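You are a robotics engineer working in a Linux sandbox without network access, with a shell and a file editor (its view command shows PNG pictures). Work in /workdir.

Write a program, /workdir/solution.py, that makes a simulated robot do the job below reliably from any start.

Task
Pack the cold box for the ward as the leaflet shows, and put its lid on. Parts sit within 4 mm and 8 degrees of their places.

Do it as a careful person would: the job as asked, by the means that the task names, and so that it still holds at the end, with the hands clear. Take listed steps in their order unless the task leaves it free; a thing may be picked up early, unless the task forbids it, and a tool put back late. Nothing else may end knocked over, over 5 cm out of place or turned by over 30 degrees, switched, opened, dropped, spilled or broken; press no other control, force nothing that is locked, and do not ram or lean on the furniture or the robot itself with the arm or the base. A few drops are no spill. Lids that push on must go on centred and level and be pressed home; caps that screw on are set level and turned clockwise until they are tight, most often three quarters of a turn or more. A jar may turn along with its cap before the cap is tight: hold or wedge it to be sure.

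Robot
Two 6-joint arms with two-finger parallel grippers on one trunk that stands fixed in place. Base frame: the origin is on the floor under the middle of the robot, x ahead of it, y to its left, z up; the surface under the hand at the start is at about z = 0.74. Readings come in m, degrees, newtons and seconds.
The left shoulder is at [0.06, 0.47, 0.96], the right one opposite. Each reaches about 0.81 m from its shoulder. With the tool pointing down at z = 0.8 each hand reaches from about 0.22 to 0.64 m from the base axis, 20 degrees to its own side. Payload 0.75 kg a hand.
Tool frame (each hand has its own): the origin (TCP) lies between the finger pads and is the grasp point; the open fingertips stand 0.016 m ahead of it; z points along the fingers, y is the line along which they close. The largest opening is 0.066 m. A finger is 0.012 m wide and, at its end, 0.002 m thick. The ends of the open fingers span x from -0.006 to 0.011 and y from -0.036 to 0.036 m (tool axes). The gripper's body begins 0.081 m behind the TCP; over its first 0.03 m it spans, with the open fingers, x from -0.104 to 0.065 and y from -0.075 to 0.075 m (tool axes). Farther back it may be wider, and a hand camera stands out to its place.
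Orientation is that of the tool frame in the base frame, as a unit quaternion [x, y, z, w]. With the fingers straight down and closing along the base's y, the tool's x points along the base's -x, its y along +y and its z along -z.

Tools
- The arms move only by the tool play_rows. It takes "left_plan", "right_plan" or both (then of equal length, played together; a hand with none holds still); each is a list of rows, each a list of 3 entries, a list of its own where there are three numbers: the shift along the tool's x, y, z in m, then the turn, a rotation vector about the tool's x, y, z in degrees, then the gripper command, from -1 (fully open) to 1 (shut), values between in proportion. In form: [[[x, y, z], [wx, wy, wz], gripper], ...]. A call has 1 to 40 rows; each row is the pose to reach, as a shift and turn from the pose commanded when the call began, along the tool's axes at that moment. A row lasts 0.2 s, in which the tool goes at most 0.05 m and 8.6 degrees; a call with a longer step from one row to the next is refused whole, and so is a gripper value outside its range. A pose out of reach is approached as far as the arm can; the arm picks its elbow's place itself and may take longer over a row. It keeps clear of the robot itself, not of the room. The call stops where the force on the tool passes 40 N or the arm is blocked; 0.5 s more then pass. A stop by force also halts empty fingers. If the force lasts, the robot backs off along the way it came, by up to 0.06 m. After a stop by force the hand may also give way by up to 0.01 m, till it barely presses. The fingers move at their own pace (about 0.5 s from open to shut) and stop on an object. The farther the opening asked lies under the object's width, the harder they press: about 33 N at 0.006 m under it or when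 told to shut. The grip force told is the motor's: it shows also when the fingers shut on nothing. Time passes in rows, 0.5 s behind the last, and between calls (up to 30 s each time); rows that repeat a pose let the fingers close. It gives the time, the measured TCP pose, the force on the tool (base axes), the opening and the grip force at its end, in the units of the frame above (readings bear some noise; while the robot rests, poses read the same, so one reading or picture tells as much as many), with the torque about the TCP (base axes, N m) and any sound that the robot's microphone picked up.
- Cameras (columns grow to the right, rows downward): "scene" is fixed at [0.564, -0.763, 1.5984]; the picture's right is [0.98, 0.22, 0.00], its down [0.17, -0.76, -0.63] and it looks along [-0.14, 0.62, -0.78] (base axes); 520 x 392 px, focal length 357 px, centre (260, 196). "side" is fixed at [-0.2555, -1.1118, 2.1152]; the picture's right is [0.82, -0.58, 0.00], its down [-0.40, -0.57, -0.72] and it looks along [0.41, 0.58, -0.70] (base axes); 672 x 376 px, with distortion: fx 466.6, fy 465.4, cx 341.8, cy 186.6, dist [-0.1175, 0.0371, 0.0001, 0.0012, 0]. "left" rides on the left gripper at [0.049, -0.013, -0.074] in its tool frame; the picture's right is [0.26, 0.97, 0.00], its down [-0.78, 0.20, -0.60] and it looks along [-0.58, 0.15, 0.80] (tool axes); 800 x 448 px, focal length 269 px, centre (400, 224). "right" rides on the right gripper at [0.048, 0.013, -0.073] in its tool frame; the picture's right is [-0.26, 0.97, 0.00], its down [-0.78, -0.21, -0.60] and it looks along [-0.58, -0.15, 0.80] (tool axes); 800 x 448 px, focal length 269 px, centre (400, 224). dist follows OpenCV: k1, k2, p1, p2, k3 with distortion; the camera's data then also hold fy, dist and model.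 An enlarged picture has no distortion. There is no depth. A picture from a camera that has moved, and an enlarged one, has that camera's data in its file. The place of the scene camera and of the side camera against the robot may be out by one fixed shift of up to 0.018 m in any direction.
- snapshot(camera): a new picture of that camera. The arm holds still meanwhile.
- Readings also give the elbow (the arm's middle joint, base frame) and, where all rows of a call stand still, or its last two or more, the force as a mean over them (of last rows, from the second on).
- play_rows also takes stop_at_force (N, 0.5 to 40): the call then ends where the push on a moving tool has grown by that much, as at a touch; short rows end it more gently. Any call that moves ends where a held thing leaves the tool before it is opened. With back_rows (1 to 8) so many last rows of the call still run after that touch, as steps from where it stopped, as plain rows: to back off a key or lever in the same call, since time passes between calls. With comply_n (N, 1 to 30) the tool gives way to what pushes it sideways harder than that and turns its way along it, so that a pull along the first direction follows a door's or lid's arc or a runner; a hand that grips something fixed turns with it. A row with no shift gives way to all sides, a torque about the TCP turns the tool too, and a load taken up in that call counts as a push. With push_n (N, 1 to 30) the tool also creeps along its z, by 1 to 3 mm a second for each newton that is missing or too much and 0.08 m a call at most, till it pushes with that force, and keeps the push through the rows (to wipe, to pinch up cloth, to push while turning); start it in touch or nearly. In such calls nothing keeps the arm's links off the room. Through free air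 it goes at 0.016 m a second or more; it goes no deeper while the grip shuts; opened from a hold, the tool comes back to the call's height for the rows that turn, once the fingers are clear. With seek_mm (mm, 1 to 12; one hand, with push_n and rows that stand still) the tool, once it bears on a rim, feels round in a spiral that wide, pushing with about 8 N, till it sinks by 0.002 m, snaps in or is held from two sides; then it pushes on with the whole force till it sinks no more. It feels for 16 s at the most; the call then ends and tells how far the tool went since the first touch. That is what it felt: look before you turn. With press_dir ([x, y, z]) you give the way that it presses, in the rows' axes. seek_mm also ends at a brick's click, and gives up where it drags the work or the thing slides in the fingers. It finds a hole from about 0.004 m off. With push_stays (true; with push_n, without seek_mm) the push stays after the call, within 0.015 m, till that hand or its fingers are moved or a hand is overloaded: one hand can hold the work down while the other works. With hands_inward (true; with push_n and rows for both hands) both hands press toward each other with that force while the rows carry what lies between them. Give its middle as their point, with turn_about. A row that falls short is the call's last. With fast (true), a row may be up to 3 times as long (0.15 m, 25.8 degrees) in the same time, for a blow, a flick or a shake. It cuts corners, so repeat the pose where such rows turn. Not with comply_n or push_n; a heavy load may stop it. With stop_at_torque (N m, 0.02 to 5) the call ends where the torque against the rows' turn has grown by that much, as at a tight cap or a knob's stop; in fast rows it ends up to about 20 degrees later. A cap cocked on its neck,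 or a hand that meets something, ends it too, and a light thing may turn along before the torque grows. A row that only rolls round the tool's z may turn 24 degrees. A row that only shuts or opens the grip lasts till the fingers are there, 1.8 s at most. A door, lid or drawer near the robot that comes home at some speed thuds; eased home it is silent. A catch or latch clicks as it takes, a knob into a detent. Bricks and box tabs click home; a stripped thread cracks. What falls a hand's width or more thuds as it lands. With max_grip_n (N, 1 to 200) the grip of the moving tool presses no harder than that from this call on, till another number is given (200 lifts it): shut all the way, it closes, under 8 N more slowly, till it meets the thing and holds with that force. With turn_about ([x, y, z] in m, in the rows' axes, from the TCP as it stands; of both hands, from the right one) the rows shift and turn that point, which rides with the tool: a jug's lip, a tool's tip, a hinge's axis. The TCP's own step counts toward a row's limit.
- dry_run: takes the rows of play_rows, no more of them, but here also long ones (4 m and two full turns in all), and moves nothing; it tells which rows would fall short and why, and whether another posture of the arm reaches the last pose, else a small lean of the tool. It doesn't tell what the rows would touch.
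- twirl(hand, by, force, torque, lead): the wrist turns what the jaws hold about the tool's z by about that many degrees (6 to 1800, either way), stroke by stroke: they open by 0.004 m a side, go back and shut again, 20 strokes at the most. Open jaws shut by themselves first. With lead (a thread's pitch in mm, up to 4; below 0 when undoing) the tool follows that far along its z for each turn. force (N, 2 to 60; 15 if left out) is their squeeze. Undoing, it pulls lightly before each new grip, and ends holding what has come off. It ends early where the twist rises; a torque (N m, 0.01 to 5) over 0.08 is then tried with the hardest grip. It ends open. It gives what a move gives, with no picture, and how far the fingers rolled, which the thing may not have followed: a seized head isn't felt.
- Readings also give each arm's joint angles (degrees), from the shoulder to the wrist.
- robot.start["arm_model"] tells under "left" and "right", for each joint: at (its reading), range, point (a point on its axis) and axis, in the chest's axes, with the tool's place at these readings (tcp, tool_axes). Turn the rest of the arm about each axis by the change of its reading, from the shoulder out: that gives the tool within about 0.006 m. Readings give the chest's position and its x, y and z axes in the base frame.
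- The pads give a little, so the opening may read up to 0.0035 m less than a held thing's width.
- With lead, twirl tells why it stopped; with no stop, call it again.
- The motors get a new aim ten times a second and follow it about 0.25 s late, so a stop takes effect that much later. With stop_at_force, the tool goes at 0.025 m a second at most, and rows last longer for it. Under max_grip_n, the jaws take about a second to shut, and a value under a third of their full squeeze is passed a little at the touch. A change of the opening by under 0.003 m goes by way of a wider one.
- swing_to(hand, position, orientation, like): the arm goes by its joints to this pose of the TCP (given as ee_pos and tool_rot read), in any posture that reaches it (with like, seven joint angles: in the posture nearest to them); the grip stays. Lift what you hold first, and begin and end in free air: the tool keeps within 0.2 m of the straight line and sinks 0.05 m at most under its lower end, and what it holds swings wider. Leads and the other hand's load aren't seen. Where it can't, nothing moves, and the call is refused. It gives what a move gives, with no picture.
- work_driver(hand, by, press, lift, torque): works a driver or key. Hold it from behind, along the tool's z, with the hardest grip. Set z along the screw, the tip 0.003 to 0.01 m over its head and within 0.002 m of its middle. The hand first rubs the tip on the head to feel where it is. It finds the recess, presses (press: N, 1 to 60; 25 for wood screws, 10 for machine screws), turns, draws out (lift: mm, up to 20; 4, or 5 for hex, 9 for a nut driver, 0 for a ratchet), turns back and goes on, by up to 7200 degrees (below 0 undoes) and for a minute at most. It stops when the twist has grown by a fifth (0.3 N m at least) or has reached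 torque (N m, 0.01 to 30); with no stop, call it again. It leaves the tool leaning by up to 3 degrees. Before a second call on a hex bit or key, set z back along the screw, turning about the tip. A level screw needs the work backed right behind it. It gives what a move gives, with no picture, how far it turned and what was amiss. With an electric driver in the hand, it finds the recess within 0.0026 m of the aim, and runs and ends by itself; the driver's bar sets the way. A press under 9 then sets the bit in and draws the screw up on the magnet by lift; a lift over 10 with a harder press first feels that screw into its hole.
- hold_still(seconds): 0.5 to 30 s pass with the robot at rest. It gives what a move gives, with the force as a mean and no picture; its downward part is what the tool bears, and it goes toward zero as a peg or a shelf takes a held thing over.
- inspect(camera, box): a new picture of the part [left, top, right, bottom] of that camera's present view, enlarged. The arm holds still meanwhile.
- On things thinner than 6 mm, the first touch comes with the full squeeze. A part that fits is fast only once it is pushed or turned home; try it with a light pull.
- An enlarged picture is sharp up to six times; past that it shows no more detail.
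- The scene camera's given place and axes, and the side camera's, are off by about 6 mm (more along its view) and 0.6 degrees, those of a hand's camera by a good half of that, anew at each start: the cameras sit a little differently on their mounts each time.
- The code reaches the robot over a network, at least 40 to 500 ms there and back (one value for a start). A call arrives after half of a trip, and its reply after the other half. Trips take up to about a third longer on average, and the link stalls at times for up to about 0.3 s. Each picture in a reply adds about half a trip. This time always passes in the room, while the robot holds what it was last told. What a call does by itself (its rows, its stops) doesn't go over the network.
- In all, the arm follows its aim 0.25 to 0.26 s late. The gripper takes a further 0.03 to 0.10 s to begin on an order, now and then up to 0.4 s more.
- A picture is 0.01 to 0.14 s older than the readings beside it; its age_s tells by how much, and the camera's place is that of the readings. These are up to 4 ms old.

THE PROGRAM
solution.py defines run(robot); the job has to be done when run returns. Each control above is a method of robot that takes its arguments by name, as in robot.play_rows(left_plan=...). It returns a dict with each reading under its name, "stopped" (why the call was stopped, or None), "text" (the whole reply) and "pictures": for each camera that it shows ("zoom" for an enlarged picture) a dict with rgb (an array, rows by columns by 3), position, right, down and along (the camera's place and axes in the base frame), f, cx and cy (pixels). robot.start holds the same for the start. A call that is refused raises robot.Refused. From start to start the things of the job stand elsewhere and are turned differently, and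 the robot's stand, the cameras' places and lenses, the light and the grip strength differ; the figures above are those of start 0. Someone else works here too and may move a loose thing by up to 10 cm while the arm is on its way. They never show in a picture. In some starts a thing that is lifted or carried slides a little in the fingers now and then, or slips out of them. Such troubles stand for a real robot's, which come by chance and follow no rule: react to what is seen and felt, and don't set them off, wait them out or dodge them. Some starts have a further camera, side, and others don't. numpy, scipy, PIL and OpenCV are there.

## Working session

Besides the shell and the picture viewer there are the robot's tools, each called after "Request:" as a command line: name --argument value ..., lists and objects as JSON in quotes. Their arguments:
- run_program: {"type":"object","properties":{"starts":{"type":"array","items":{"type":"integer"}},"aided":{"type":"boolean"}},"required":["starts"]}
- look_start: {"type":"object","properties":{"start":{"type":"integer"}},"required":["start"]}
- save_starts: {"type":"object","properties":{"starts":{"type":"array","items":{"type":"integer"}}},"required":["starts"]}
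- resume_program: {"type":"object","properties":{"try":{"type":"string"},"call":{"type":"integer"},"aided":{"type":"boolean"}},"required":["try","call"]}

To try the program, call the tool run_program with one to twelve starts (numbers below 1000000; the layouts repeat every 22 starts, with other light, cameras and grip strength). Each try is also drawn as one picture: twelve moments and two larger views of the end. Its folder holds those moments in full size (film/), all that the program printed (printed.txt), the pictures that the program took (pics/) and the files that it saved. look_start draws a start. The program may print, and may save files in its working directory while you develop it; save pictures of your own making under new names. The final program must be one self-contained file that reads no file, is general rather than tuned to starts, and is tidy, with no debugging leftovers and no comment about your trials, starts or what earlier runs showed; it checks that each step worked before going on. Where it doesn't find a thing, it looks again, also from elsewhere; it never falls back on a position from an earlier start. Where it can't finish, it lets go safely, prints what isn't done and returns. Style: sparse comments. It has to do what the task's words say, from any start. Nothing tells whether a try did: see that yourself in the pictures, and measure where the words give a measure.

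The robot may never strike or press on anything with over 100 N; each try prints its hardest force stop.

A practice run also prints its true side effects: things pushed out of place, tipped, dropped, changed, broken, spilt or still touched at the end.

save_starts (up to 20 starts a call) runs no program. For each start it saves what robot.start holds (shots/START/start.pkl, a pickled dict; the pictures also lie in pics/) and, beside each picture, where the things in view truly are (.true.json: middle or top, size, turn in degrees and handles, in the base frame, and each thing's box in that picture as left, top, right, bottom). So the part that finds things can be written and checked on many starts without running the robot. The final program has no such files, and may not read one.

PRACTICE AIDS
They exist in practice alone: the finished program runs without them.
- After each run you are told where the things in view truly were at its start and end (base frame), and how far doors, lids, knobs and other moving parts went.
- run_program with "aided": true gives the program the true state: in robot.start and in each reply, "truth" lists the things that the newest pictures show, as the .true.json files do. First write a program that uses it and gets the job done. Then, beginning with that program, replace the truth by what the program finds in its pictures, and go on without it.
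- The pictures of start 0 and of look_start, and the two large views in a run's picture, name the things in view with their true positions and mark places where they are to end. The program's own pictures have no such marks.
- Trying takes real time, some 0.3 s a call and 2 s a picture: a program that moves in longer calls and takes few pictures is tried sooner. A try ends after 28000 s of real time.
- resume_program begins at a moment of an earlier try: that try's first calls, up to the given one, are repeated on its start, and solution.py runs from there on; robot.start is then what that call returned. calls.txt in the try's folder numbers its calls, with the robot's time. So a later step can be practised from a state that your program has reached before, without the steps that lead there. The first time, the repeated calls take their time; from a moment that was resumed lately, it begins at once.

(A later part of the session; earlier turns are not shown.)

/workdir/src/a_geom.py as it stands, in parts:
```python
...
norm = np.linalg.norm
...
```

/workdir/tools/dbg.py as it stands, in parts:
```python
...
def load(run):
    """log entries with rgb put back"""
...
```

```bash
cd /workdir && sed -n '/^127 /,/^147 /p' runs/021_start132/debug.txt | cut -c1-200; echo ...; sed -n '/^223 /,$p' runs/021_start132/debug.txt | cut -c1-200 | head -40; echo ======; sed -n '/^195 /,$p' runs/021_start126/debug.txt | cut -c1-200 | head -40
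```

```text
127    box 162 0.99 [0.2 0.2 -0.1 mm 0.0 0.1 -0.1 deg]
127    part vial insert 226 0.97 [-1.2 1.3 0.2 mm 0.0 0.4 0.0 deg]
127    part vial insert 224 0.74 [-0.2 0.0 0.2 mm 0.0 0.4 0.0 deg]
127  SEATED vial insert True [-0.9  1.2 52.2] err 1.5 mm 0.4 deg TRUE centre in box [-2.  1. 52.] yaw 0 tilt 0
127 MOVE vial left at [0.429 0.157 0.774] a22 p0 c1.1  t=236
129    box 43 1.00 [-1.1 -0.6 0.1 mm -0.0 0.0 -0.1 deg]
129    part vial 44 0.94 [0.9 0.6 0.9 mm 0.2 -0.1 -0.9 deg]
131   grasp err [-1.3 0.4 -0.1 mm 0.3 -0.1 -0.0 deg]
134    load 73 0.94 [-0.6 0.5 1.0 mm -0.2 0.8 -0.0 deg] open 28.5
134    box 50 1.00 [0.2 -0.1 -0.1 mm -0.0 0.0 -0.0 deg]
135    STOPPED stopped in row 9 (left hand): the held thing left the tool; the commanded pose is now the measured one
135    TEXT heard: thud
135 SLIPPED
136    TEXT heard: thud, thud
139    box 199 0.87 [1.0 1.3 0.7 mm 0.2 0.1 0.1 deg]
142    box 245 1.00 [0.2 -2.4 -1.3 mm -0.3 -0.0 0.1 deg]
144    box 210 1.00 [-0.5 0.3 0.2 mm 0.1 0.2 -0.0 deg]
146    box 114 0.97 [-0.3 -0.2 0.1 mm -0.1 -0.1 -0.0 deg]
146 MOVE vial left at [0.625 0.355 0.772] a23 p0 c1.6  t=275
148    part vial 56 0.95 [1.1 -0.1 -1.9 mm -0.1 0.1 1.7 deg]
151   grasp err [-0.7 1.1 -2.1 mm 0.0 -0.5 -0.4 deg]
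154    load 91 0.97 [-0.5 0.3 1.1 mm -0.5 0.3 0.1 deg] open 28.6
156    load 96 0.99 [-0.0 -0.1 -0.1 mm -0.1 0.1 -0.0 deg] open 28.6
156    box 233 0.98 [0.8 -0.3 -0.2 mm -0.3 -0.3 0.0 deg]
159    load 94 0.95 [-0.1 0.0 0.3 mm 0.1 -0.0 -0.0 deg] open 28.6
159    box 183 0.99 [1.0 -0.8 1.1 mm -0.3 0.2 0.0 deg]
159    part vial insert 101 1.00 [-1.3 0.5 -0.6 mm 0.2 0.2 0.0 deg]
159    align [-2.7 2.0 29.9 mm 0.3 0.2 0.1 deg] 3.4 TRUE centre in box [-33. -27.  84.] yaw 30 tilt 0
161    load 95 0.97 [-0.0 -0.0 0.0 mm -0.1 -0.0 -0.0 deg] open 28.6
161    box 191 0.99 [0.4 -0.2 0.1 mm -0.0 0.0 -0.0 deg]
161    part vial insert 94 1.00 [-0.2 0.2 -0.7 mm 0.2 0.2 0.0 deg]
161    align [-1.2 -1.2 29.8 mm 0.1 -0.2 -0.1 deg] 1.7 TRUE centre in box [-32. -30.  84.] yaw 30 tilt 0
163    load 95 0.97 [0.0 -0.0 0.0 mm -0.0 -0.0 -0.0 deg] open 28.6
163    box 190 0.99 [-0.2 0.0 -0.1 mm 0.0 0.0 0.0 deg]
163    part vial insert 95 1.00 [-0.1 0.0 -0.6 mm 0.1 0.2 -0.0 deg]
163    align [-1.3 -1.0 29.8 mm 0.1 -0.2 -0.1 deg] 1.7 TRUE centre in box [-32. -30.  84.] yaw 30 tilt 0
165    load 91 0.92 [-0.1 -0.1 0.0 mm -0.1 0.1 -0.0 deg] open 28.6
165    box 167 0.99 [-0.5 0.4 -0.5 mm 0.2 0.1 0.0 deg]
165    part vial insert 91 1.00 [0.4 -0.3 -0.2 mm 0.1 0.1 0.0 deg]
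165    align [-1.3 -3.5 27.8 mm -0.8 -0.4 -0.2 deg] 3.8 TRUE centre in box [-33. -32.  81.] yaw 30 tilt 1
168    load 95 0.98 [0.2 0.0 -0.2 mm 0.0 -0.0 -0.0 deg] open 28.6
168    box 235 0.99 [-0.7 0.6 -0.6 mm 0.0 -0.3 -0.1 deg]
171    load 95 0.97 [-0.1 0.0 0.2 mm 0.0 -0.0 -0.0 deg] open 28.6
171    box 189 0.99 [1.2 -0.8 1.1 mm -0.2 0.1 0.0 deg]
171    part vial insert 96 1.00 [-1.2 0.5 -0.6 mm 0.2 0.2 -0.0 deg]
171    align [-2.6 -1.1 28.6 mm -0.1 0.1 0.2 deg] 2.9 TRUE centre in box [-33. -30.  82.] yaw 30 tilt 0
173    load 94 0.96 [-0.0 0.1 0.0 mm 0.1 0.0 -0.0 deg] open 28.6
173    box 186 0.98 [0.1 -0.4 -0.1 mm -0.0 0.1 -0.0 deg]
173    part vial insert 95 0.98 [-0.2 0.1 -0.6 mm 0.2 0.2 0.0 deg]
173    align [-1.9 0.7 27.6 mm 0.4 -0.0 0.0 deg] 2.1 TRUE centre in box [-33. -28.  81.] yaw 30 tilt 0
175    load 94 0.96 [-0.0 -0.0 0.0 mm -0.0 -0.0 -0.0 deg] open 28.6
175    box 192 0.99 [-0.0 0.2 -0.1 mm -0.0 0.0 -0.0 deg]
175    part vial insert 91 0.99 [-0.1 0.1 -0.6 mm 0.2 0.2 0.0 deg]
175    align [-1.4 -2.6 28.7 mm -0.5 -0.1 -0.2 deg] 3.0 TRUE centre in box [-32. -31.  82.] yaw 30 tilt 1
177    load 95 0.97 [0.1 0.1 -0.1 mm 0.1 -0.0 -0.0 deg] open 28.6
177    box 182 1.00 [-0.1 0.2 0.1 mm 0.1 0.0 0.0 deg]
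177    part vial insert 113 0.98 [0.0 -0.0 -0.6 mm 0.2 0.1 -0.1 deg]
177    align [-2.8 3.2 35.5 mm 1.0 0.5 -0.1 deg] 4.4 TRUE centre in box [-33. -26.  89.] yaw 30 tilt 1
180    load 93 0.96 [0.0 -0.1 -0.1 mm -0.1 0.0 0.0 deg] open 28.6
180    box 208 0.98 [-1.4 1.1 -0.9 mm 0.3 -0.1 -0.0 deg]
183    load 93 0.95 [-0.1 0.0 0.1 mm 0.1 -0.0 -0.0 deg] open 28.6
183    box 188 1.00 [1.3 -1.2 0.9 mm -0.3 0.0 0.1 deg]
183    part vial insert 110 1.00 [-0.1 0.0 -0.5 mm 0.1 0.1 0.0 deg]
183    align [-4.9 1.2 31.0 mm 0.3 0.3 0.0 deg] 5.0 TRUE centre in box [-36. -28.  85.] yaw 30 tilt 0
185    load 93 0.95 [-0.1 -0.0 0.0 mm -0.1 0.0 -0.0 deg] open 28.6
185    box 192 1.00 [0.2 -0.2 -0.1 mm -0.0 0.0 -0.0 deg]
185    part vial insert 92 1.00 [-0.1 0.1 -0.6 mm 0.1 0.2 0.1 deg]
185    align [-2.8 -1.9 27.9 mm -0.1 -0.1 0.1 deg] 3.5 TRUE centre in box [-33. -31.  82.] yaw 30 tilt 0
187    load 94 0.96 [0.0 0.0 -0.0 mm 0.0 -0.0 -0.0 deg] open 28.6
187    box 191 1.00 [-0.1 0.2 -0.0 mm -0.0 -0.0 0.0 deg]
187    part vial insert 100 0.99 [-0.0 0.1 -0.6 mm 0.2 0.2 -0.0 deg]
187    align [-1.1 0.8 32.2 mm 0.3 0.0 0.0 deg] 1.4 TRUE centre in box [-32. -28.  86.] yaw 30 tilt 0
189    load 85 0.89 [-0.1 0.0 0.0 mm 0.1 0.1 -0.0 deg] open 28.6
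189    box 167 0.98 [0.0 0.1 0.1 mm 0.1 -0.0 -0.0 deg]
189    part vial insert 111 1.00 [-0.3 0.0 -0.4 mm 0.2 0.3 0.2 deg]
189    enter [-1.4 1.4 11.6 mm 0.3 0.3 -0.0 deg] 1.9 TRUE centre in box [-32. -28.  65.] yaw 30 tilt 0
190    home [0.0 1.4 3.9 mm 0.1 0.2 0.0 deg] 1.5 
191    home [0.7 1.0 -0.8 mm 0.4 0.2 0.0 deg] 1.2 
195    box 207 1.00 [-1.7 1.0 -0.9 mm 0.3 0.6 0.2 deg]
195    part vial insert 137 0.95 [1.4 -0.5 0.5 mm -0.1 -0.2 -0.2 deg]
195    part vial 41 1.00 [0.8 0.2 0.4 mm 0.2 -0.5 0.0 deg]
195  SEATED vial True [-31.9 -28.3  53.2] err 1.2 mm 0.5 deg TRUE centre in box [-32. -28.  53.] yaw 31 tilt 0
195 MOVE vial left at [0.539 0.116 0.803] a22 p15 c2.0  t=349
197    box 20 0.83 [0.2 2.3 0.4 mm 0.1 -0.3 -0.1 deg]
197    part vial 16 0.28 [1.6 0.9 -0.2 mm 0.3 2.2 -0.2 deg]
197    part vial 1 1.00 [-0.5 -0.8 -0.1 mm -0.1 -0.0 0.0 deg]
197    part logger 42 0.93 [-2.8 -1.4 -1.2 mm 0.4 0.1 -0.3 deg]
197 MOVE vial left at [0.557 0.112 0.775] a21 p15 c2.9  t=353
199    box 35 1.00 [0.5 2.0 0.4 mm 0.1 -0.4 -0.2 deg]
199    part vial 13 0.81 [0.5 3.3 -0.4 mm 3.7 -0.8 0.0 deg]
199    part vial 18 1.00 [-1.4 -0.8 0.4 mm -0.0 -0.0 0.1 deg]
199    part logger 39 1.00 [-0.4 0.8 0.7 mm -0.2 0.1 -0.3 deg]
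202   grasp err [0.3 -0.0 -0.8 mm -0.1 -0.0 0.2 deg]
205    load 92 0.99 [-0.6 1.0 1.1 mm -0.1 0.3 0.1 deg] open 28.6
205    box 37 1.00 [0.2 -0.0 0.1 mm 0.0 0.0 -0.0 deg]
205    part logger 41 1.00 [0.2 0.6 0.8 mm -0.0 -0.1 -0.1 deg]
207    load 96 1.00 [-0.0 0.2 -4.3 mm 0.2 -0.1 -0.0 deg] open 28.6
207    box 212 1.00 [0.2 -1.5 -0.1 mm -0.0 -0.4 0.1 deg]
210    load 92 0.96 [-0.0 0.1 0.2 mm 0.1 -0.1 -0.0 deg] open 28.6
210    box 58 1.00 [-0.9 -1.8 -0.1 mm 0.0 0.2 -0.1 deg]
210    part vial insert 160 0.98 [0.4 1.1 0.1 mm 0.3 0.4 0.4 deg]
210    align [-2.1 2.8 31.6 mm 0.6 -0.0 0.4 deg] 3.6 TRUE centre in box [27. 33. 85.] yaw -55 tilt 1
212    load 90 0.95 [0.0 0.0 0.1 mm -0.0 -0.1 0.0 deg] open 28.6
212    box 61 0.98 [0.1 0.0 -0.1 mm 0.0 0.0 -0.0 deg]
212    part vial insert 141 0.98 [-0.3 0.1 0.1 mm 0.1 0.4 -0.4 deg]
212    align [-1.9 -1.6 30.0 mm -0.5 0.1 0.2 deg] 2.5 TRUE centre in box [27. 29. 83.] yaw -56 tilt 0
214    load 91 0.96 [0.0 -0.0 -0.0 mm 0.0 -0.0 0.0 deg] open 28.6
214    box 60 1.00 [0.1 -0.1 0.2 mm 0.0 0.0 0.0 deg]
214    part vial insert 152 0.97 [-0.2 0.2 0.1 mm 0.2 0.4 0.3 deg]
214    align [-2.2 1.1 30.9 mm 0.3 0.2 -0.0 deg] 2.4 TRUE centre in box [26. 32. 84.] yaw -56 tilt 1
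216    load 91 0.96 [0.0 0.0 0.0 mm -0.0 -0.0 0.0 deg] open 28.6
216    box 56 0.98 [0.1 -0.2 -0.4 mm -0.0 -0.0 0.0 deg]
216    part vial insert 157 0.99 [-0.2 0.3 0.1 mm 0.2 0.4 -0.1 deg]
216    align [-2.3 0.9 30.3 mm 0.3 0.3 0.0 deg] 2.4 TRUE centre in box [26. 32. 83.] yaw -56 tilt 1
218    load 92 0.96 [-0.0 0.0 0.0 mm 0.0 -0.0 -0.0 deg] open 28.6
218    box 34 1.00 [-0.5 0.3 -0.0 mm -0.2 0.1 -0.0 deg]
218    part vial insert 137 0.92 [0.0 -2.0 -0.2 mm 0.3 0.4 -0.7 deg]
218    enter [-0.8 -0.4 7.7 mm -0.1 -0.2 0.6 deg] 1.0 TRUE centre in box [28. 29. 61.] yaw -56 tilt 1
219    home [0.3 0.2 0.3 mm 0.3 -0.2 0.6 deg] 0.5 
223    box 105 1.00 [0.6 0.2 0.0 mm 0.2 -0.2 0.0 deg]
223    part vial insert 132 0.94 [-0.8 0.7 -0.2 mm 0.1 0.5 -0.0 deg]
223    part vial 53 0.80 [1.9 -0.4 0.1 mm -0.3 -1.1 -0.0 deg]
223  SEATED vial True [29.2 30.8 52.9] err 0.5 mm 1.1 deg TRUE centre in box [28. 30. 53.] yaw -56 tilt 0
223 MOVE vial left at [0.535 0.123 0.799] a0 p97 c14.0 > [0.46 0.35] tilt 90 yaw 29 t=392
225    box 18 1.00 [0.1 2.4 0.4 mm -0.1 0.3 0.1 deg]
225    part logger 35 1.00 [0.5 0.1 -0.4 mm 0.2 0.1 0.2 deg]
227    box 143 1.00 [-0.8 0.2 1.7 mm -0.2 0.5 0.1 deg]
229    box 193 0.81 [-0.8 1.4 -0.2 mm 0.4 -0.1 0.0 deg]
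231    box 93 0.85 [1.3 2.4 -1.7 mm 0.1 -0.3 -0.2 deg]
233    box 138 0.93 [-0.9 -1.3 0.9 mm 0.2 0.1 0.0 deg]
235    box 40 0.80 [0.9 -0.3 -0.2 mm -0.2 0.1 0.1 deg]
238    box 180 0.88 [0.8 0.9 0.4 mm -0.3 0.1 0.2 deg]
240    box 109 1.00 [-0.0 0.0 2.8 mm 0.0 0.1 -0.0 deg]
...
223    box 105 1.00 [0.6 0.2 0.0 mm 0.2 -0.2 0.0 deg]
223    part vial insert 132 0.94 [-0.8 0.7 -0.2 mm 0.1 0.5 -0.0 deg]
223    part vial 53 0.80 [1.9 -0.4 0.1 mm -0.3 -1.1 -0.0 deg]
223  SEATED vial True [29.2 30.8 52.9] err 0.5 mm 1.1 deg TRUE centre in box [28. 30. 53.] yaw -56 tilt 0
223 MOVE vial left at [0.535 0.123 0.799] a0 p97 c14.0 > [0.46 0.35] tilt 90 yaw 29 t=392
225    box 18 1.00 [0.1 2.4 0.4 mm -0.1 0.3 0.1 deg]
225    part logger 35 1.00 [0.5 0.1 -0.4 mm 0.2 0.1 0.2 deg]
227    box 143 1.00 [-0.8 0.2 1.7 mm -0.2 0.5 0.1 deg]
229    box 193 0.81 [-0.8 1.4 -0.2 mm 0.4 -0.1 0.0 deg]
231    box 93 0.85 [1.3 2.4 -1.7 mm 0.1 -0.3 -0.2 deg]
233    box 138 0.93 [-0.9 -1.3 0.9 mm 0.2 0.1 0.0 deg]
235    box 40 0.80 [0.9 -0.3 -0.2 mm -0.2 0.1 0.1 deg]
238    box 180 0.88 [0.8 0.9 0.4 mm -0.3 0.1 0.2 deg]
240    box 109 1.00 [-0.0 0.0 2.8 mm 0.0 0.1 -0.0 deg]
======
195    box 242 1.00 [-1.4 0.4 -0.3 mm 0.2 0.4 -0.0 deg]
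195    part vial insert 77 0.92 [1.7 0.0 0.4 mm -0.0 -0.3 0.4 deg]
195    part vial 47 0.96 [1.2 1.6 -0.6 mm 1.0 -0.2 -0.1 deg]
195  SEATED vial True [-29.1 -29.3  52.2] err 0.6 mm 1.0 deg TRUE centre in box [-29. -30.  53.] yaw -155 tilt 0
195 MOVE vial left at [0.723 0.144 0.757] a23 p135 c28.5 > [0.49 0.43] tilt 90 yaw -90 t=372
206    box 225 0.86 [-1.6 0.3 -1.4 mm 0.0 -0.4 0.0 deg]
208    box 89 0.94 [0.1 0.6 1.3 mm -0.2 0.0 0.1 deg]
211    box 109 0.84 [-0.4 -0.6 -1.3 mm 0.1 0.2 -0.0 deg]
213    box 78 0.81 [0.7 -0.4 1.0 mm 0.4 -0.1 0.2 deg]
```

View /workdir/runs/021_start137/film.png

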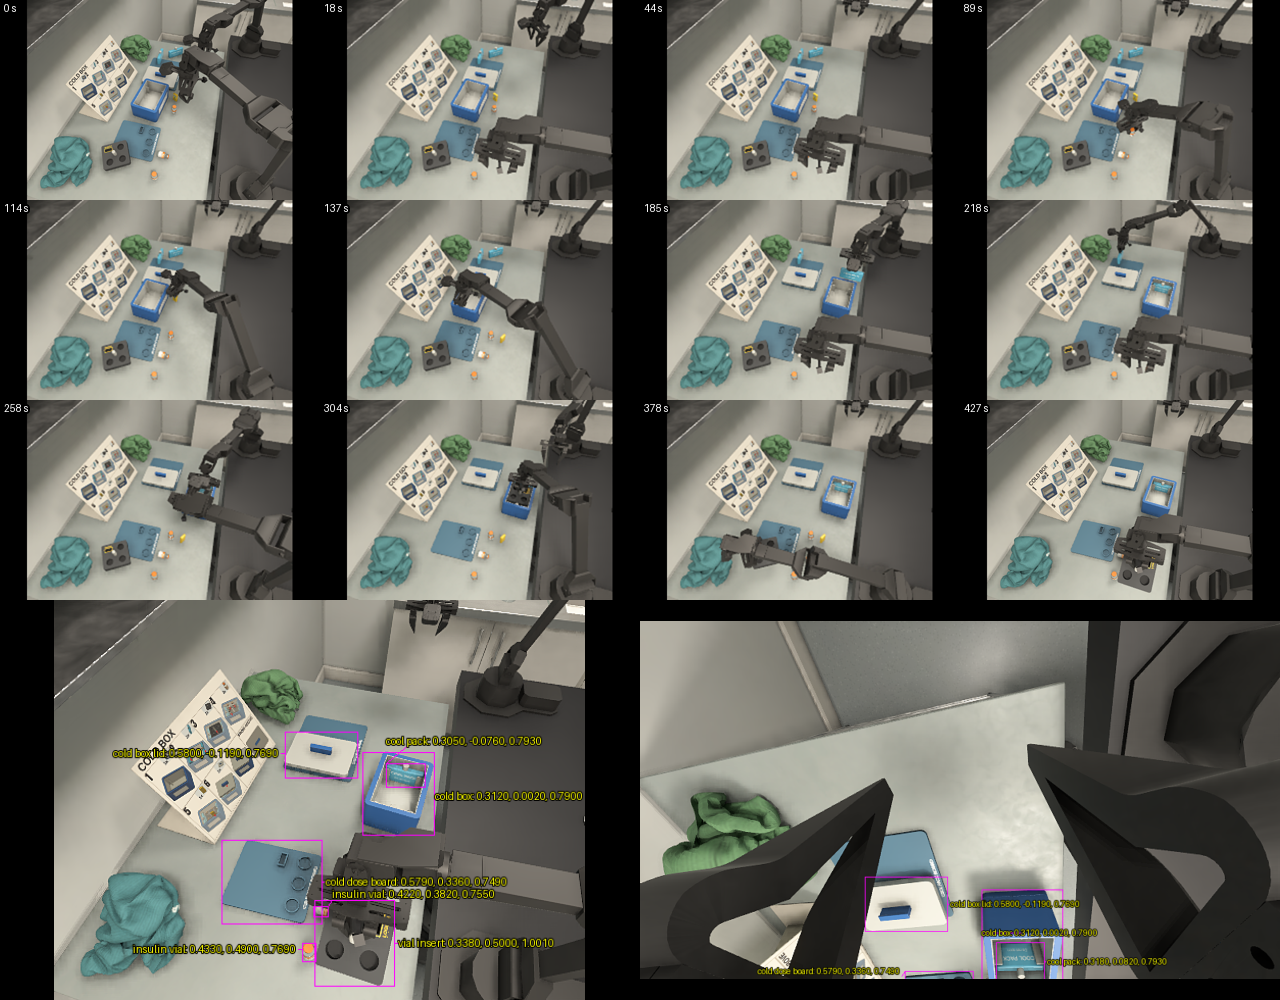

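```bash
cd /workdir && sed -n '/^149 /,/^182 /p' runs/021_start137/debug.txt | cut -c1-200 | head -70; cat tools/t36.py; cat tools/ov.py; python3 tools/t36.py 021_start137 150 178
```

```text
149    watch 106 0.76 132 0.93 [-0.9 -1.1 85.9 mm -0.1 0.3 0.0 deg] corr [0.9 0.1 0.3]
149    enter [-0.9 -1.1 69.9 mm -0.1 0.3 0.0 deg] 1.4 TRUE centre in box [ -1.  -1. 121.] yaw 0 tilt 0
151    load 195 0.86 [-0.1 0.4 0.5 mm 0.8 0.0 0.0 deg] open 14.8
151    box 50 1.00 [0.4 0.0 0.4 mm 0.0 -0.0 -0.0 deg]
151    align [-2.0 -0.8 57.0 mm 0.5 0.6 0.1 deg] 2.2 TRUE centre in box [ -1.  -1. 108.] yaw 0 tilt 1
153    load 222 0.99 [0.1 -0.5 -0.5 mm -0.9 -0.1 -0.1 deg] open 14.8
153    box 49 1.00 [0.2 0.4 -0.0 mm 0.0 0.0 -0.0 deg]
153    align [-0.9 -1.4 59.4 mm -1.0 -0.0 -0.1 deg] 1.8 TRUE centre in box [  0.  -1. 111.] yaw 0 tilt 1
155    load 157 0.70 [7.7 -0.0 1.0 mm 0.0 -10.0 -0.3 deg] open 14.7
155    box 93 1.00 [0.2 0.2 -0.1 mm 0.1 -0.1 -0.1 deg]
155    enter [2.6 1.3 43.2 mm -0.1 -9.4 -0.2 deg] 3.9 TRUE centre in box [-2.  2. 94.] yaw 0 tilt 9
156    home [-6.8 2.0 28.2 mm -0.2 0.6 0.3 deg] 7.5 
157    home [-5.6 3.1 21.4 mm -0.1 0.5 0.3 deg] 6.9 
160    home [-1.3 2.8 22.2 mm 0.3 -0.1 0.0 deg] 3.1 
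163    home [2.1 3.4 23.0 mm 0.7 -0.7 0.1 deg] 4.1 
166    home [2.1 2.9 23.0 mm 0.6 -0.8 0.3 deg] 4.0 
172    load 218 0.88 [20.9 -0.6 6.1 mm -0.6 -28.0 -0.6 deg] open 14.6
172    box 120 1.00 [4.5 3.7 -1.6 mm -0.1 0.1 -0.4 deg]
174    load 243 0.99 [0.1 0.0 0.0 mm 0.0 -0.1 0.0 deg] open 14.6
175    STOPPED stopped in row 4 (left hand): the force on the tool passed its limit at 40 N (the readings are from after the stop); the commanded pose is now the measured one
176    STOPPED stopped in row 16 (left hand): the force on the tool passed its limit at 40 N (the readings are from after the stop); the commanded pose is now the measured one
176   down [-44.7 20.5 61.9 mm -2.8 -5.5 -0.5 deg]
180    load 235 0.96 [0.0 0.1 0.0 mm 0.2 -0.0 -0.0 deg] open 14.6
181    STOPPED stopped in row 2 (left hand): the force on the tool passed its limit at 40 N (the readings are from after the stop); the commanded pose is now the measured one
182    STOPPED stopped in row 17 (left hand): the force on the tool passed its limit at 40 N (the readings are from after the stop); the commanded pose is now the measured one
exec(open('/workdir/tools/ov.py').read().split("if __name__")[0])
import re
run=sys.argv[1]
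L={e['n']:e for e in pickle.load(open('runs/'+run+'/log.pkl','rb'))}; N=pickle.load(open('runs/'+run+'/notes.pkl','rb'))
for n in range(int(sys.argv[2]),int(sys.argv[3])):
    e=L[n]; r=e['reply']
    if e['call']=='play_rows':
        h='left' if 'left_plan' in e['args'] else 'right'
        print(n,h,len(e['args'][h+'_plan']),np.array(e['args'][h+'_plan'][-1][0])*1e3,r[h+'_ee_pos'],r[h+'_contact_force'],r[h+'_wrist_torque'],r[h+'_grip_width'],r[h+'_joint angles'])
    elif r.get('truth'):
        print(n,'   ',[(t['name'][:9],t['centre'],t['yaw']) for t in r['truth'] if t['name'] in('cold box','vial insert')])
        ld=[x for x in N if x['n']==n and x['what']=='load']; bx=[x for x in N if x['n']==n and x['kind']=='cold box']
        if ld and bx:
            G=inv(bx[-1]['T'])@ld[0]['tool']; print('       tool in box',G[:3,3]*1e3,'x',G[:3,0],'y',G[:3,1])
exec(open('/workdir/tools/dbg.py').read())
def notes(run):
    d=glob.glob(f'/workdir/runs/{run}')[0]; L=load(run); N=pickle.load(open(d+'/notes.pkl','rb'))
    return {e['n']:e for e in L},N
KN={k.name:k for k in KINDS}
def nview(L,nt):
    c,p=next(iter(L[nt['n']]['reply']['pictures'].items()))
    return View(withrgb(p),nt['cam'],blockers=moved(nt['tool'],finger_solids(nt['opening']),0.002))
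if __name__=='__main__':
    run=sys.argv[1]; ns=[int(x) for x in sys.argv[2].split(',')]; kinds=sys.argv[3].split(',') if len(sys.argv)>3 else None
    L,N=notes(run); ims=[]
    for n in ns:
        some={}
        for nt in N:
            if nt['n']==n and (kinds is None or nt['kind'] in kinds): some[(nt['kind'],nt['what'] if nt['what']!='part' else id(nt))]=nt
        if not some:
            p=next(iter(L[n]['reply']['pictures'].values())); im=cv2.imread(p['file'])
        else:
            v=nview(L,next(iter(some.values()))); im=draw(v,[(KN[nt['kind']],nt['T']) for nt in some.values()])
        cv2.putText(im,str(n),(5,20),0,.7,(0,255,255),2); ims.append(im)
    tile(ims,2 if len(ims)>1 else 1)
150 left 3 [ 3.5272  1.607  12.4707] [0.3051, -0.0026, 0.8748] [0.7, 0.2, 2.2] [0.09, 0.0, -0.01] 0.0148 [61.3, 34.9, 0.0, 74.5, 3.8, 62.4, -31.7]
151     [('cold box', [0.31, 0.008, 0.79], -94.0), ('vial inse', [0.309, 0.009, 0.848], -94.0)]
       tool in box [ -0.4258  -1.3431 132.793 ] x [-0.9934 -0.0017 -0.115 ] y [-0.0011  1.     -0.0056]
152 left 2 [ -6.5621   5.1722 -14.154 ] [0.3056, -0.0035, 0.8776] [-1.6, 3.6, -1.7] [-0.03, -0.04, 0.05] 0.0148 [61.0, 34.9, 0.0, 74.0, 4.7, 62.8, -32.5]
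153     [('cold box', [0.31, 0.008, 0.79], -94.0), ('vial inse', [0.309, 0.008, 0.851], -94.0)]
       tool in box [  0.0344  -0.6883 135.6688] x [-0.9922 -0.0017 -0.1246] y [ 0.0005  0.9998 -0.018 ]
154 left 6 [ 6.7092 -4.7524 30.7769] [0.308, -0.0006, 0.8613] [-2.1, 8.1, 9.1] [0.26, 0.13, -0.02] 0.0147 [61.1, 35.8, 0.0, 75.8, 3.6, 60.1, -32.1]
155     [('cold box', [0.31, 0.008, 0.79], -94.0), ('vial inse', [0.312, 0.01, 0.834], -94.0)]
       tool in box [ -3.5202   1.0416 118.4948] x [-0.9936 -0.0032 -0.1129] y [-0.003   1.     -0.0017]
156 left 9 [-0.8219 -0.64   13.0044] [0.3091, -0.0011, 0.844] [-4.2, 10.8, 4.6] [0.08, 0.08, 0.0] 0.0147 [62.9, 43.0, 0.0, 65.4, -2.1, 71.6, -27.6]
157 left 5 [-0.2331 -0.8741 14.9379] [0.31, -0.0023, 0.8373] [-1.6, 5.8, 14.9] [0.49, 0.29, 0.01] 0.0147 [62.9, 43.7, 0.0, 65.5, -2.2, 70.6, -27.6]
158 left 2 [  3.3416   7.23   -15.9073] [0.3099, -0.002, 0.8374] [-1.4, 1.5, 0.6] [-0.01, -0.03, -0.01] 0.0147 [62.9, 43.7, 0.0, 65.5, -2.2, 70.7, -27.6]
159 left 2 [ -2.4341   1.8524 -13.0382] [0.3096, -0.004, 0.8426] [3.7, -6.6, -1.9] [0.11, 0.05, 0.07] 0.0147 [62.9, 43.3, 0.0, 65.3, -2.0, 70.8, -27.6]
160 left 5 [ 1.0071 -9.7245 31.7079] [0.309, -0.006, 0.8383] [-4.0, 10.7, 11.9] [-0.01, 0.08, 0.1] 0.0147 [63.2, 43.7, 0.0, 65.3, -2.3, 70.1, -27.5]
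161 left 2 [  0.3334   6.7296 -18.5277] [0.3091, -0.0055, 0.8388] [0.1, 0.3, -0.9] [-0.04, 0.02, 0.07] 0.0147 [63.2, 43.7, 0.0, 65.2, -2.4, 70.4, -27.6]
162 left 2 [ -2.5008   1.9354 -13.0742] [0.3092, -0.0052, 0.8407] [-0.6, 0.1, -3.4] [-0.06, -0.02, -0.01] 0.0147 [63.2, 43.7, 0.0, 64.9, -2.4, 70.9, -27.6]
163 left 4 [  1.5925 -10.3562  31.6675] [0.309, -0.0088, 0.8392] [1.1, 0.4, 15.4] [0.41, 0.28, -0.11] 0.0151 [63.3, 43.6, 0.0, 65.3, -2.3, 69.5, -27.4]
164 left 3 [ -1.7671   7.9991 -21.3631] [0.3091, -0.0085, 0.8395] [-0.8, -1.1, -1.0] [0.05, -0.12, 0.05] 0.0151 [63.3, 43.6, 0.0, 65.3, -2.2, 69.5, -27.4]
165 left 2 [ -2.6772   1.9689 -13.0887] [0.3091, -0.008, 0.8429] [0.9, -2.4, -3.2] [-0.03, -0.06, 0.04] 0.0151 [63.2, 43.3, 0.0, 65.2, -2.2, 70.0, -27.4]
166 left 4 [  4.8844 -11.4299  31.7326] [0.3086, -0.0087, 0.8392] [1.2, -1.4, 13.3] [0.36, 0.28, 0.02] 0.0151 [63.3, 43.6, 0.0, 65.3, -2.2, 69.5, -27.2]
167 left 3 [ -1.7256   8.5385 -19.348 ] [0.3086, -0.0084, 0.8395] [-2.0, 3.8, -1.4] [-0.04, -0.13, 0.06] 0.0151 [63.3, 43.6, 0.0, 65.4, -2.1, 69.5, -27.3]
168 left 2 [ -2.7254   1.9537 -13.0666] [0.3093, -0.0087, 0.8424] [4.6, -5.4, -3.8] [0.17, 0.06, 0.01] 0.0151 [63.2, 43.5, 0.0, 64.9, -2.1, 70.2, -27.3]
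169 left 12 [ -0.4014   3.4537 -82.4857] [0.3088, -0.007, 0.925] [0.7, -1.4, -3.9] [-0.04, -0.07, 0.04] 0.0151 [63.2, 38.7, 0.0, 57.5, -2.0, 82.1, -27.8]
170 right 14 [ 276.9059 -158.2902 -250.2793] [0.3362, -0.5001, 1.0149] [0.0, 1.4, -2.8] [0.06, -0.07, -0.07] 0.066 [0.6, -14.3, 0.0, 114.6, -9.7, 80.7, -87.2]
171 left 5 [ 25.6163 -47.8673  -7.6558] [0.2656, 0.0179, 0.9376] [4.0, -9.2, 0.0] [0.08, -0.04, -0.07] 0.0146 [66.3, 29.3, 0.0, 71.3, -1.9, 78.6, -24.8]
172     [('cold box', [0.312, 0.002, 0.79], -95.0), ('vial inse', [0.27, 0.028, 0.915], -95.0)]
       tool in box [-23.1386 -46.293  198.8959] x [-0.9989 -0.0136  0.0445] y [-0.0133  0.9999  0.0057]
173 left 22 [446.9302 303.6122 112.2593] [0.5767, 0.4504, 0.8324] [-12.0, -0.8, 0.7] [0.06, -0.1, 0.07] 0.0146 [-4.3, 64.8, 0.0, 30.6, 17.9, 109.0, 32.8]
174     [('cold box', [0.312, 0.002, 0.79], -95.0), ('vial inse', [0.566, 0.445, 0.818], 32.0)]
175 left 8 [-17.7554  -3.9423  24.0073] [0.5906, 0.4518, 0.869] [-7.6, -1.3, -0.8] [0.06, 0.02, 0.03] 0.0146 [-4.3, 64.1, 0.0, 23.9, 18.1, 111.8, 33.7]
176 left 27 [-29.6881  10.6389  88.5317] [0.5965, 0.4523, 0.8588] [-1.6, 0.1, 1.5] [0.02, -0.09, 0.03] 0.0146 [-4.2, 64.7, 0.0, 24.3, 17.6, 109.3, 32.4]
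177 left 1 [0. 0. 0.] [0.596, 0.4521, 0.8573] [4.9, 0.6, 0.5] [0.06, 0.06, -0.01] 0.0146 [-4.2, 64.8, 0.0, 24.5, 17.6, 109.3, 32.4]
```

```bash
cd /workdir && cat > tools/t70.py <<'E'
import glob,pickle,numpy as np
rows=[]
for d in sorted(glob.glob('runs/0[12]*_start*')):
    try: L=pickle.load(open(d+'/log.pkl','rb'))
    except Exception: continue
    prev=None
    for e in L:
        r=e['reply']
        if e['call']=='start': rng=[(j['range']) for j in [dict(range=x) for x in r['arm_model']['left']['range']]] if isinstance(r['arm_model']['left'],dict) and 'range' in r['arm_model']['left'] else None
        if e['call']=='play_rows':
            h='left' if 'left_plan' in e['args'] else 'right'
            q=r[h+'_joint angles']
            rows.append((d,e['n'],q[3],q[1],q[5],np.linalg.norm(r[h+'_contact_force']),'40 N' in (r['stopped'] or ''),r[h+'_grip_width']))
print(rng)
el=np.array([r[2] for r in rows]);F=np.array([r[5] for r in rows]);S=np.array([r[6] for r in rows])
for a in range(10,70,5):
    m=(el>=a)&(el<a+5)
    if m.any(): print(a,m.sum(),'F med %.1f p95 %.1f max %.1f'%(np.median(F[m]),np.percentile(F[m],95),F[m].max()),'stops',S[m].sum())
for r in rows:
    if r[6]: print(r)
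E
python3 tools/t70.py
```

```text
Traceback (most recent call last):
  File "/workdir/tools/t70.py", line 8, in <module>
    r=e['reply']
      ~^^^^^^^^^
KeyError: 'reply'
```

```bash
cd /workdir && cat > tools/t71.py <<'E'
import sys,pickle,numpy as np
run,name=sys.argv[1],sys.argv[2]
L=pickle.load(open('runs/'+run+'/log.pkl','rb'))
for e in L:
    if not int(sys.argv[3])<=e['n']<=int(sys.argv[4]): continue
    r=e['reply']
    if e['call']=='play_rows':
        h='left' if 'left_plan' in e['args'] else 'right'
        print(e['n'],h,len(e['args'][h+'_plan']),r[h+'_ee_pos'],r[h+'_contact_force'],r[h+'_grip_width'],r[h+'_finger_force'],r[h+'_joint angles'],(r['stopped'] or '')[:60])
    elif r.get('truth'):
        print(e['n'],'   ',[(t['centre'],t['tilt']) for t in r['truth'] if name in t['name']])
E
python3 tools/t71.py 021_start126 vial 194 216; python3 tools/t71.py 021_start132 vial 133 148
```

```text
194 right 10 [0.3093, -0.017, 0.8672] [-0.7, -1.3, -3.4] 0.0401 0.1 [61.7, 36.5, 0.0, 72.8, -1.5, 68.6, -35.7] 
195     [([0.334, 0.005, 0.792], 0), ([0.297, 0.027, 0.793], 0), ([0.727, 0.152, 0.755], 90), ([0.313, -0.032, 0.793], 0)]
196 right 17 [0.3404, -0.4982, 1.0198] [4.5, 0.7, 2.2] 0.0401 0.0 [1.2, -14.3, 0.0, 113.7, -10.1, 80.6, -87.0] 
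197 left 20 [0.6556, 0.1567, 0.804] [-6.7, 4.2, 2.7] 0.0543 0.0 [32.1, 53.5, 0.0, 65.7, -41.0, 22.8, 75.1] 
198     [([0.334, 0.005, 0.792], 0), ([0.297, 0.027, 0.793], 0), ([0.808, 0.17, 0.755], 90), ([0.313, -0.032, 0.793], 0)]
199 left 9 [0.5958, 0.165, 0.9671] [5.4, -3.3, -0.5] 0.0662 0.1 [31.9, 44.2, 0.0, 41.8, -7.1, 75.0, 20.0] 
200     [([0.334, 0.005, 0.792], 0), ([0.297, 0.027, 0.793], 0), ([0.808, 0.17, 0.755], 90), ([0.313, -0.032, 0.793], 0)]
201 left 24 [0.6254, 0.2512, 0.9639] [8.5, -5.2, -1.3] 0.0662 0.1 [27.0, 40.8, 0.0, 50.2, -19.2, 71.1, -132.6] 
202     [([0.334, 0.005, 0.792], 0), ([0.297, 0.027, 0.793], 0), ([0.808, 0.17, 0.755], 90), ([0.313, -0.032, 0.793], 0)]
203 left 16 [0.5985, 0.2858, 0.9217] [-1.5, -0.1, 1.1] 0.0662 0.0 [8.2, 43.6, 0.0, 55.1, 32.7, 79.0, -85.9] 
204     [([0.334, 0.005, 0.792], 0), ([0.297, 0.027, 0.793], 0), ([0.808, 0.17, 0.755], 90), ([0.313, -0.032, 0.793], 0)]
205 left 11 [0.3478, 0.1711, 1.0063] [4.6, -4.9, 0.5] 0.0662 0.0 [50.7, 15.2, 0.0, 80.8, -9.7, 90.1, -50.9] 
206     [([0.334, 0.005, 0.792], 0), ([0.297, 0.027, 0.793], 0), ([0.808, 0.17, 0.755], 90), ([0.313, -0.032, 0.793], 0)]
207 left 14 [0.5727, 0.1705, 0.9963] [-9.4, 7.4, -2.8] 0.0662 0.1 [35.7, 36.3, 0.0, 51.7, -17.1, 72.6, -139.1] 
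208     [([0.334, 0.005, 0.792], 0), ([0.297, 0.027, 0.793], 0), ([0.808, 0.17, 0.755], 90), ([0.313, -0.032, 0.793], 0)]
209 left 15 [0.3437, 0.5014, 1.0206] [4.8, -0.7, 0.8] 0.0662 0.1 [0.7, -14.1, 0.0, 113.3, -10.2, 80.3, -88.3] 
210 right 13 [0.2285, -0.1558, 0.9773] [-1.6, -4.7, 0.1] 0.0658 0.0 [66.0, 4.9, 0.0, 100.5, -7.6, 80.2, -40.7] 
211     [([0.334, 0.005, 0.792], 0), ([0.297, 0.027, 0.793], 0), ([0.808, 0.17, 0.755], 90), ([0.313, -0.032, 0.793], 0)]
212 right 14 [0.574, -0.1486, 1.0022] [-9.0, -6.7, -3.6] 0.0658 0.0 [37.2, 37.5, 0.0, 49.1, -16.7, 71.4, -143.6] 
213     [([0.334, 0.005, 0.792], 0), ([0.297, 0.027, 0.793], 0), ([0.808, 0.17, 0.755], 90), ([0.313, -0.032, 0.793], 0)]
214 right 16 [0.3444, -0.5016, 1.0225] [4.2, -0.4, 1.2] 0.0658 0.1 [0.6, -13.9, 0.0, 112.8, -10.2, 80.7, -88.4] 
215 left 4 [0.3361, 0.4711, 1.0053] [1.0, 0.9, 2.2] 0.0662 0.0 [8.2, -13.7, 0.0, 116.2, -11.9, 79.7, -77.2] 
216     [([0.334, 0.005, 0.792], 0), ([0.297, 0.027, 0.793], 0), ([0.808, 0.17, 0.755], 90), ([0.313, -0.032, 0.793], 0)]
133 left 7 [0.4357, 0.1626, 0.824] [0.5, -0.8, -4.5] 0.0285 20.4 [39.6, 35.2, 0.0, 84.2, -1.0, 59.9, 5.1] 
134     [([0.346, -0.041, 0.792], 0), ([0.431, 0.165, 0.814], 0), ([0.556, 0.118, 0.775], 0), ([0.624, 0.361, 0.769], 0)]
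135 left 11 [0.3775, 0.0495, 0.9071] [8.4, -8.3, -1.0] 0.0001 15.7 [53.3, 37.8, 0.0, 62.5, -0.8, 79.5, -9.9] stopped in row 9 (left hand): the held thing left the tool; 
136 left 3 [0.3779, 0.0508, 0.9074] [3.6, -3.3, -1.4] 0.0329 0.0 [53.2, 37.7, 0.0, 62.5, -0.9, 79.8, -9.3] 
137 left 5 [0.3758, 0.0528, 0.9511] [1.0, -0.3, -3.0] 0.0329 0.1 [53.2, 35.7, 0.0, 57.8, -0.8, 86.4, -9.4] 
138 left 9 [0.3775, 0.1296, 0.9954] [4.0, -5.6, 0.4] 0.0659 0.0 [45.5, 19.0, 0.0, 76.7, 3.5, 80.7, -62.5] 
139     [([0.346, -0.041, 0.792], 0), ([0.094, 0.17, 0.061], 90), ([0.556, 0.118, 0.775], 0), ([0.624, 0.361, 0.769], 0)]
140 left 23 [0.3955, 0.0518, 1.0033] [-6.3, 7.3, -3.2] 0.0659 0.0 [48.9, 32.6, 0.0, 53.7, 6.3, 86.6, 105.9] 
141 left 6 [0.3949, 0.0385, 1.0043] [-7.1, 9.0, -3.0] 0.0659 0.1 [49.7, 34.7, 0.0, 49.9, 6.8, 87.5, 137.0] 
142     [([0.346, -0.041, 0.792], 0), ([0.094, 0.17, 0.061], 90), ([0.556, 0.118, 0.775], 0), ([0.624, 0.361, 0.769], 0)]
143 left 14 [0.3067, 0.0146, 0.9943] [4.5, -8.4, 0.7] 0.0659 0.1 [63.5, 32.6, 0.0, 55.0, -5.1, 90.6, 76.2] 
144     [([0.346, -0.041, 0.792], 0), ([0.094, 0.17, 0.061], 90), ([0.556, 0.118, 0.775], 0), ([0.624, 0.361, 0.769], 0)]
145 left 6 [0.3412, 0.1297, 1.0044] [5.3, -7.3, 1.2] 0.0659 0.1 [46.9, 19.4, 0.0, 74.7, 7.9, 90.2, 58.2] 
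146     [([0.346, -0.041, 0.792], 0), ([0.094, 0.17, 0.061], 90), ([0.556, 0.118, 0.775], 0), ([0.624, 0.361, 0.769], 0)]
147 left 13 [0.6257, 0.3606, 0.8393] [-8.9, 1.3, 1.2] 0.0539 0.0 [11.1, 54.7, 0.0, 44.0, -0.5, 81.2, -7.5] 
148     [([0.346, -0.041, 0.792], 0), ([0.094, 0.17, 0.061], 90), ([0.556, 0.118, 0.775], 0), ([0.624, 0.361, 0.769], 0)]
```

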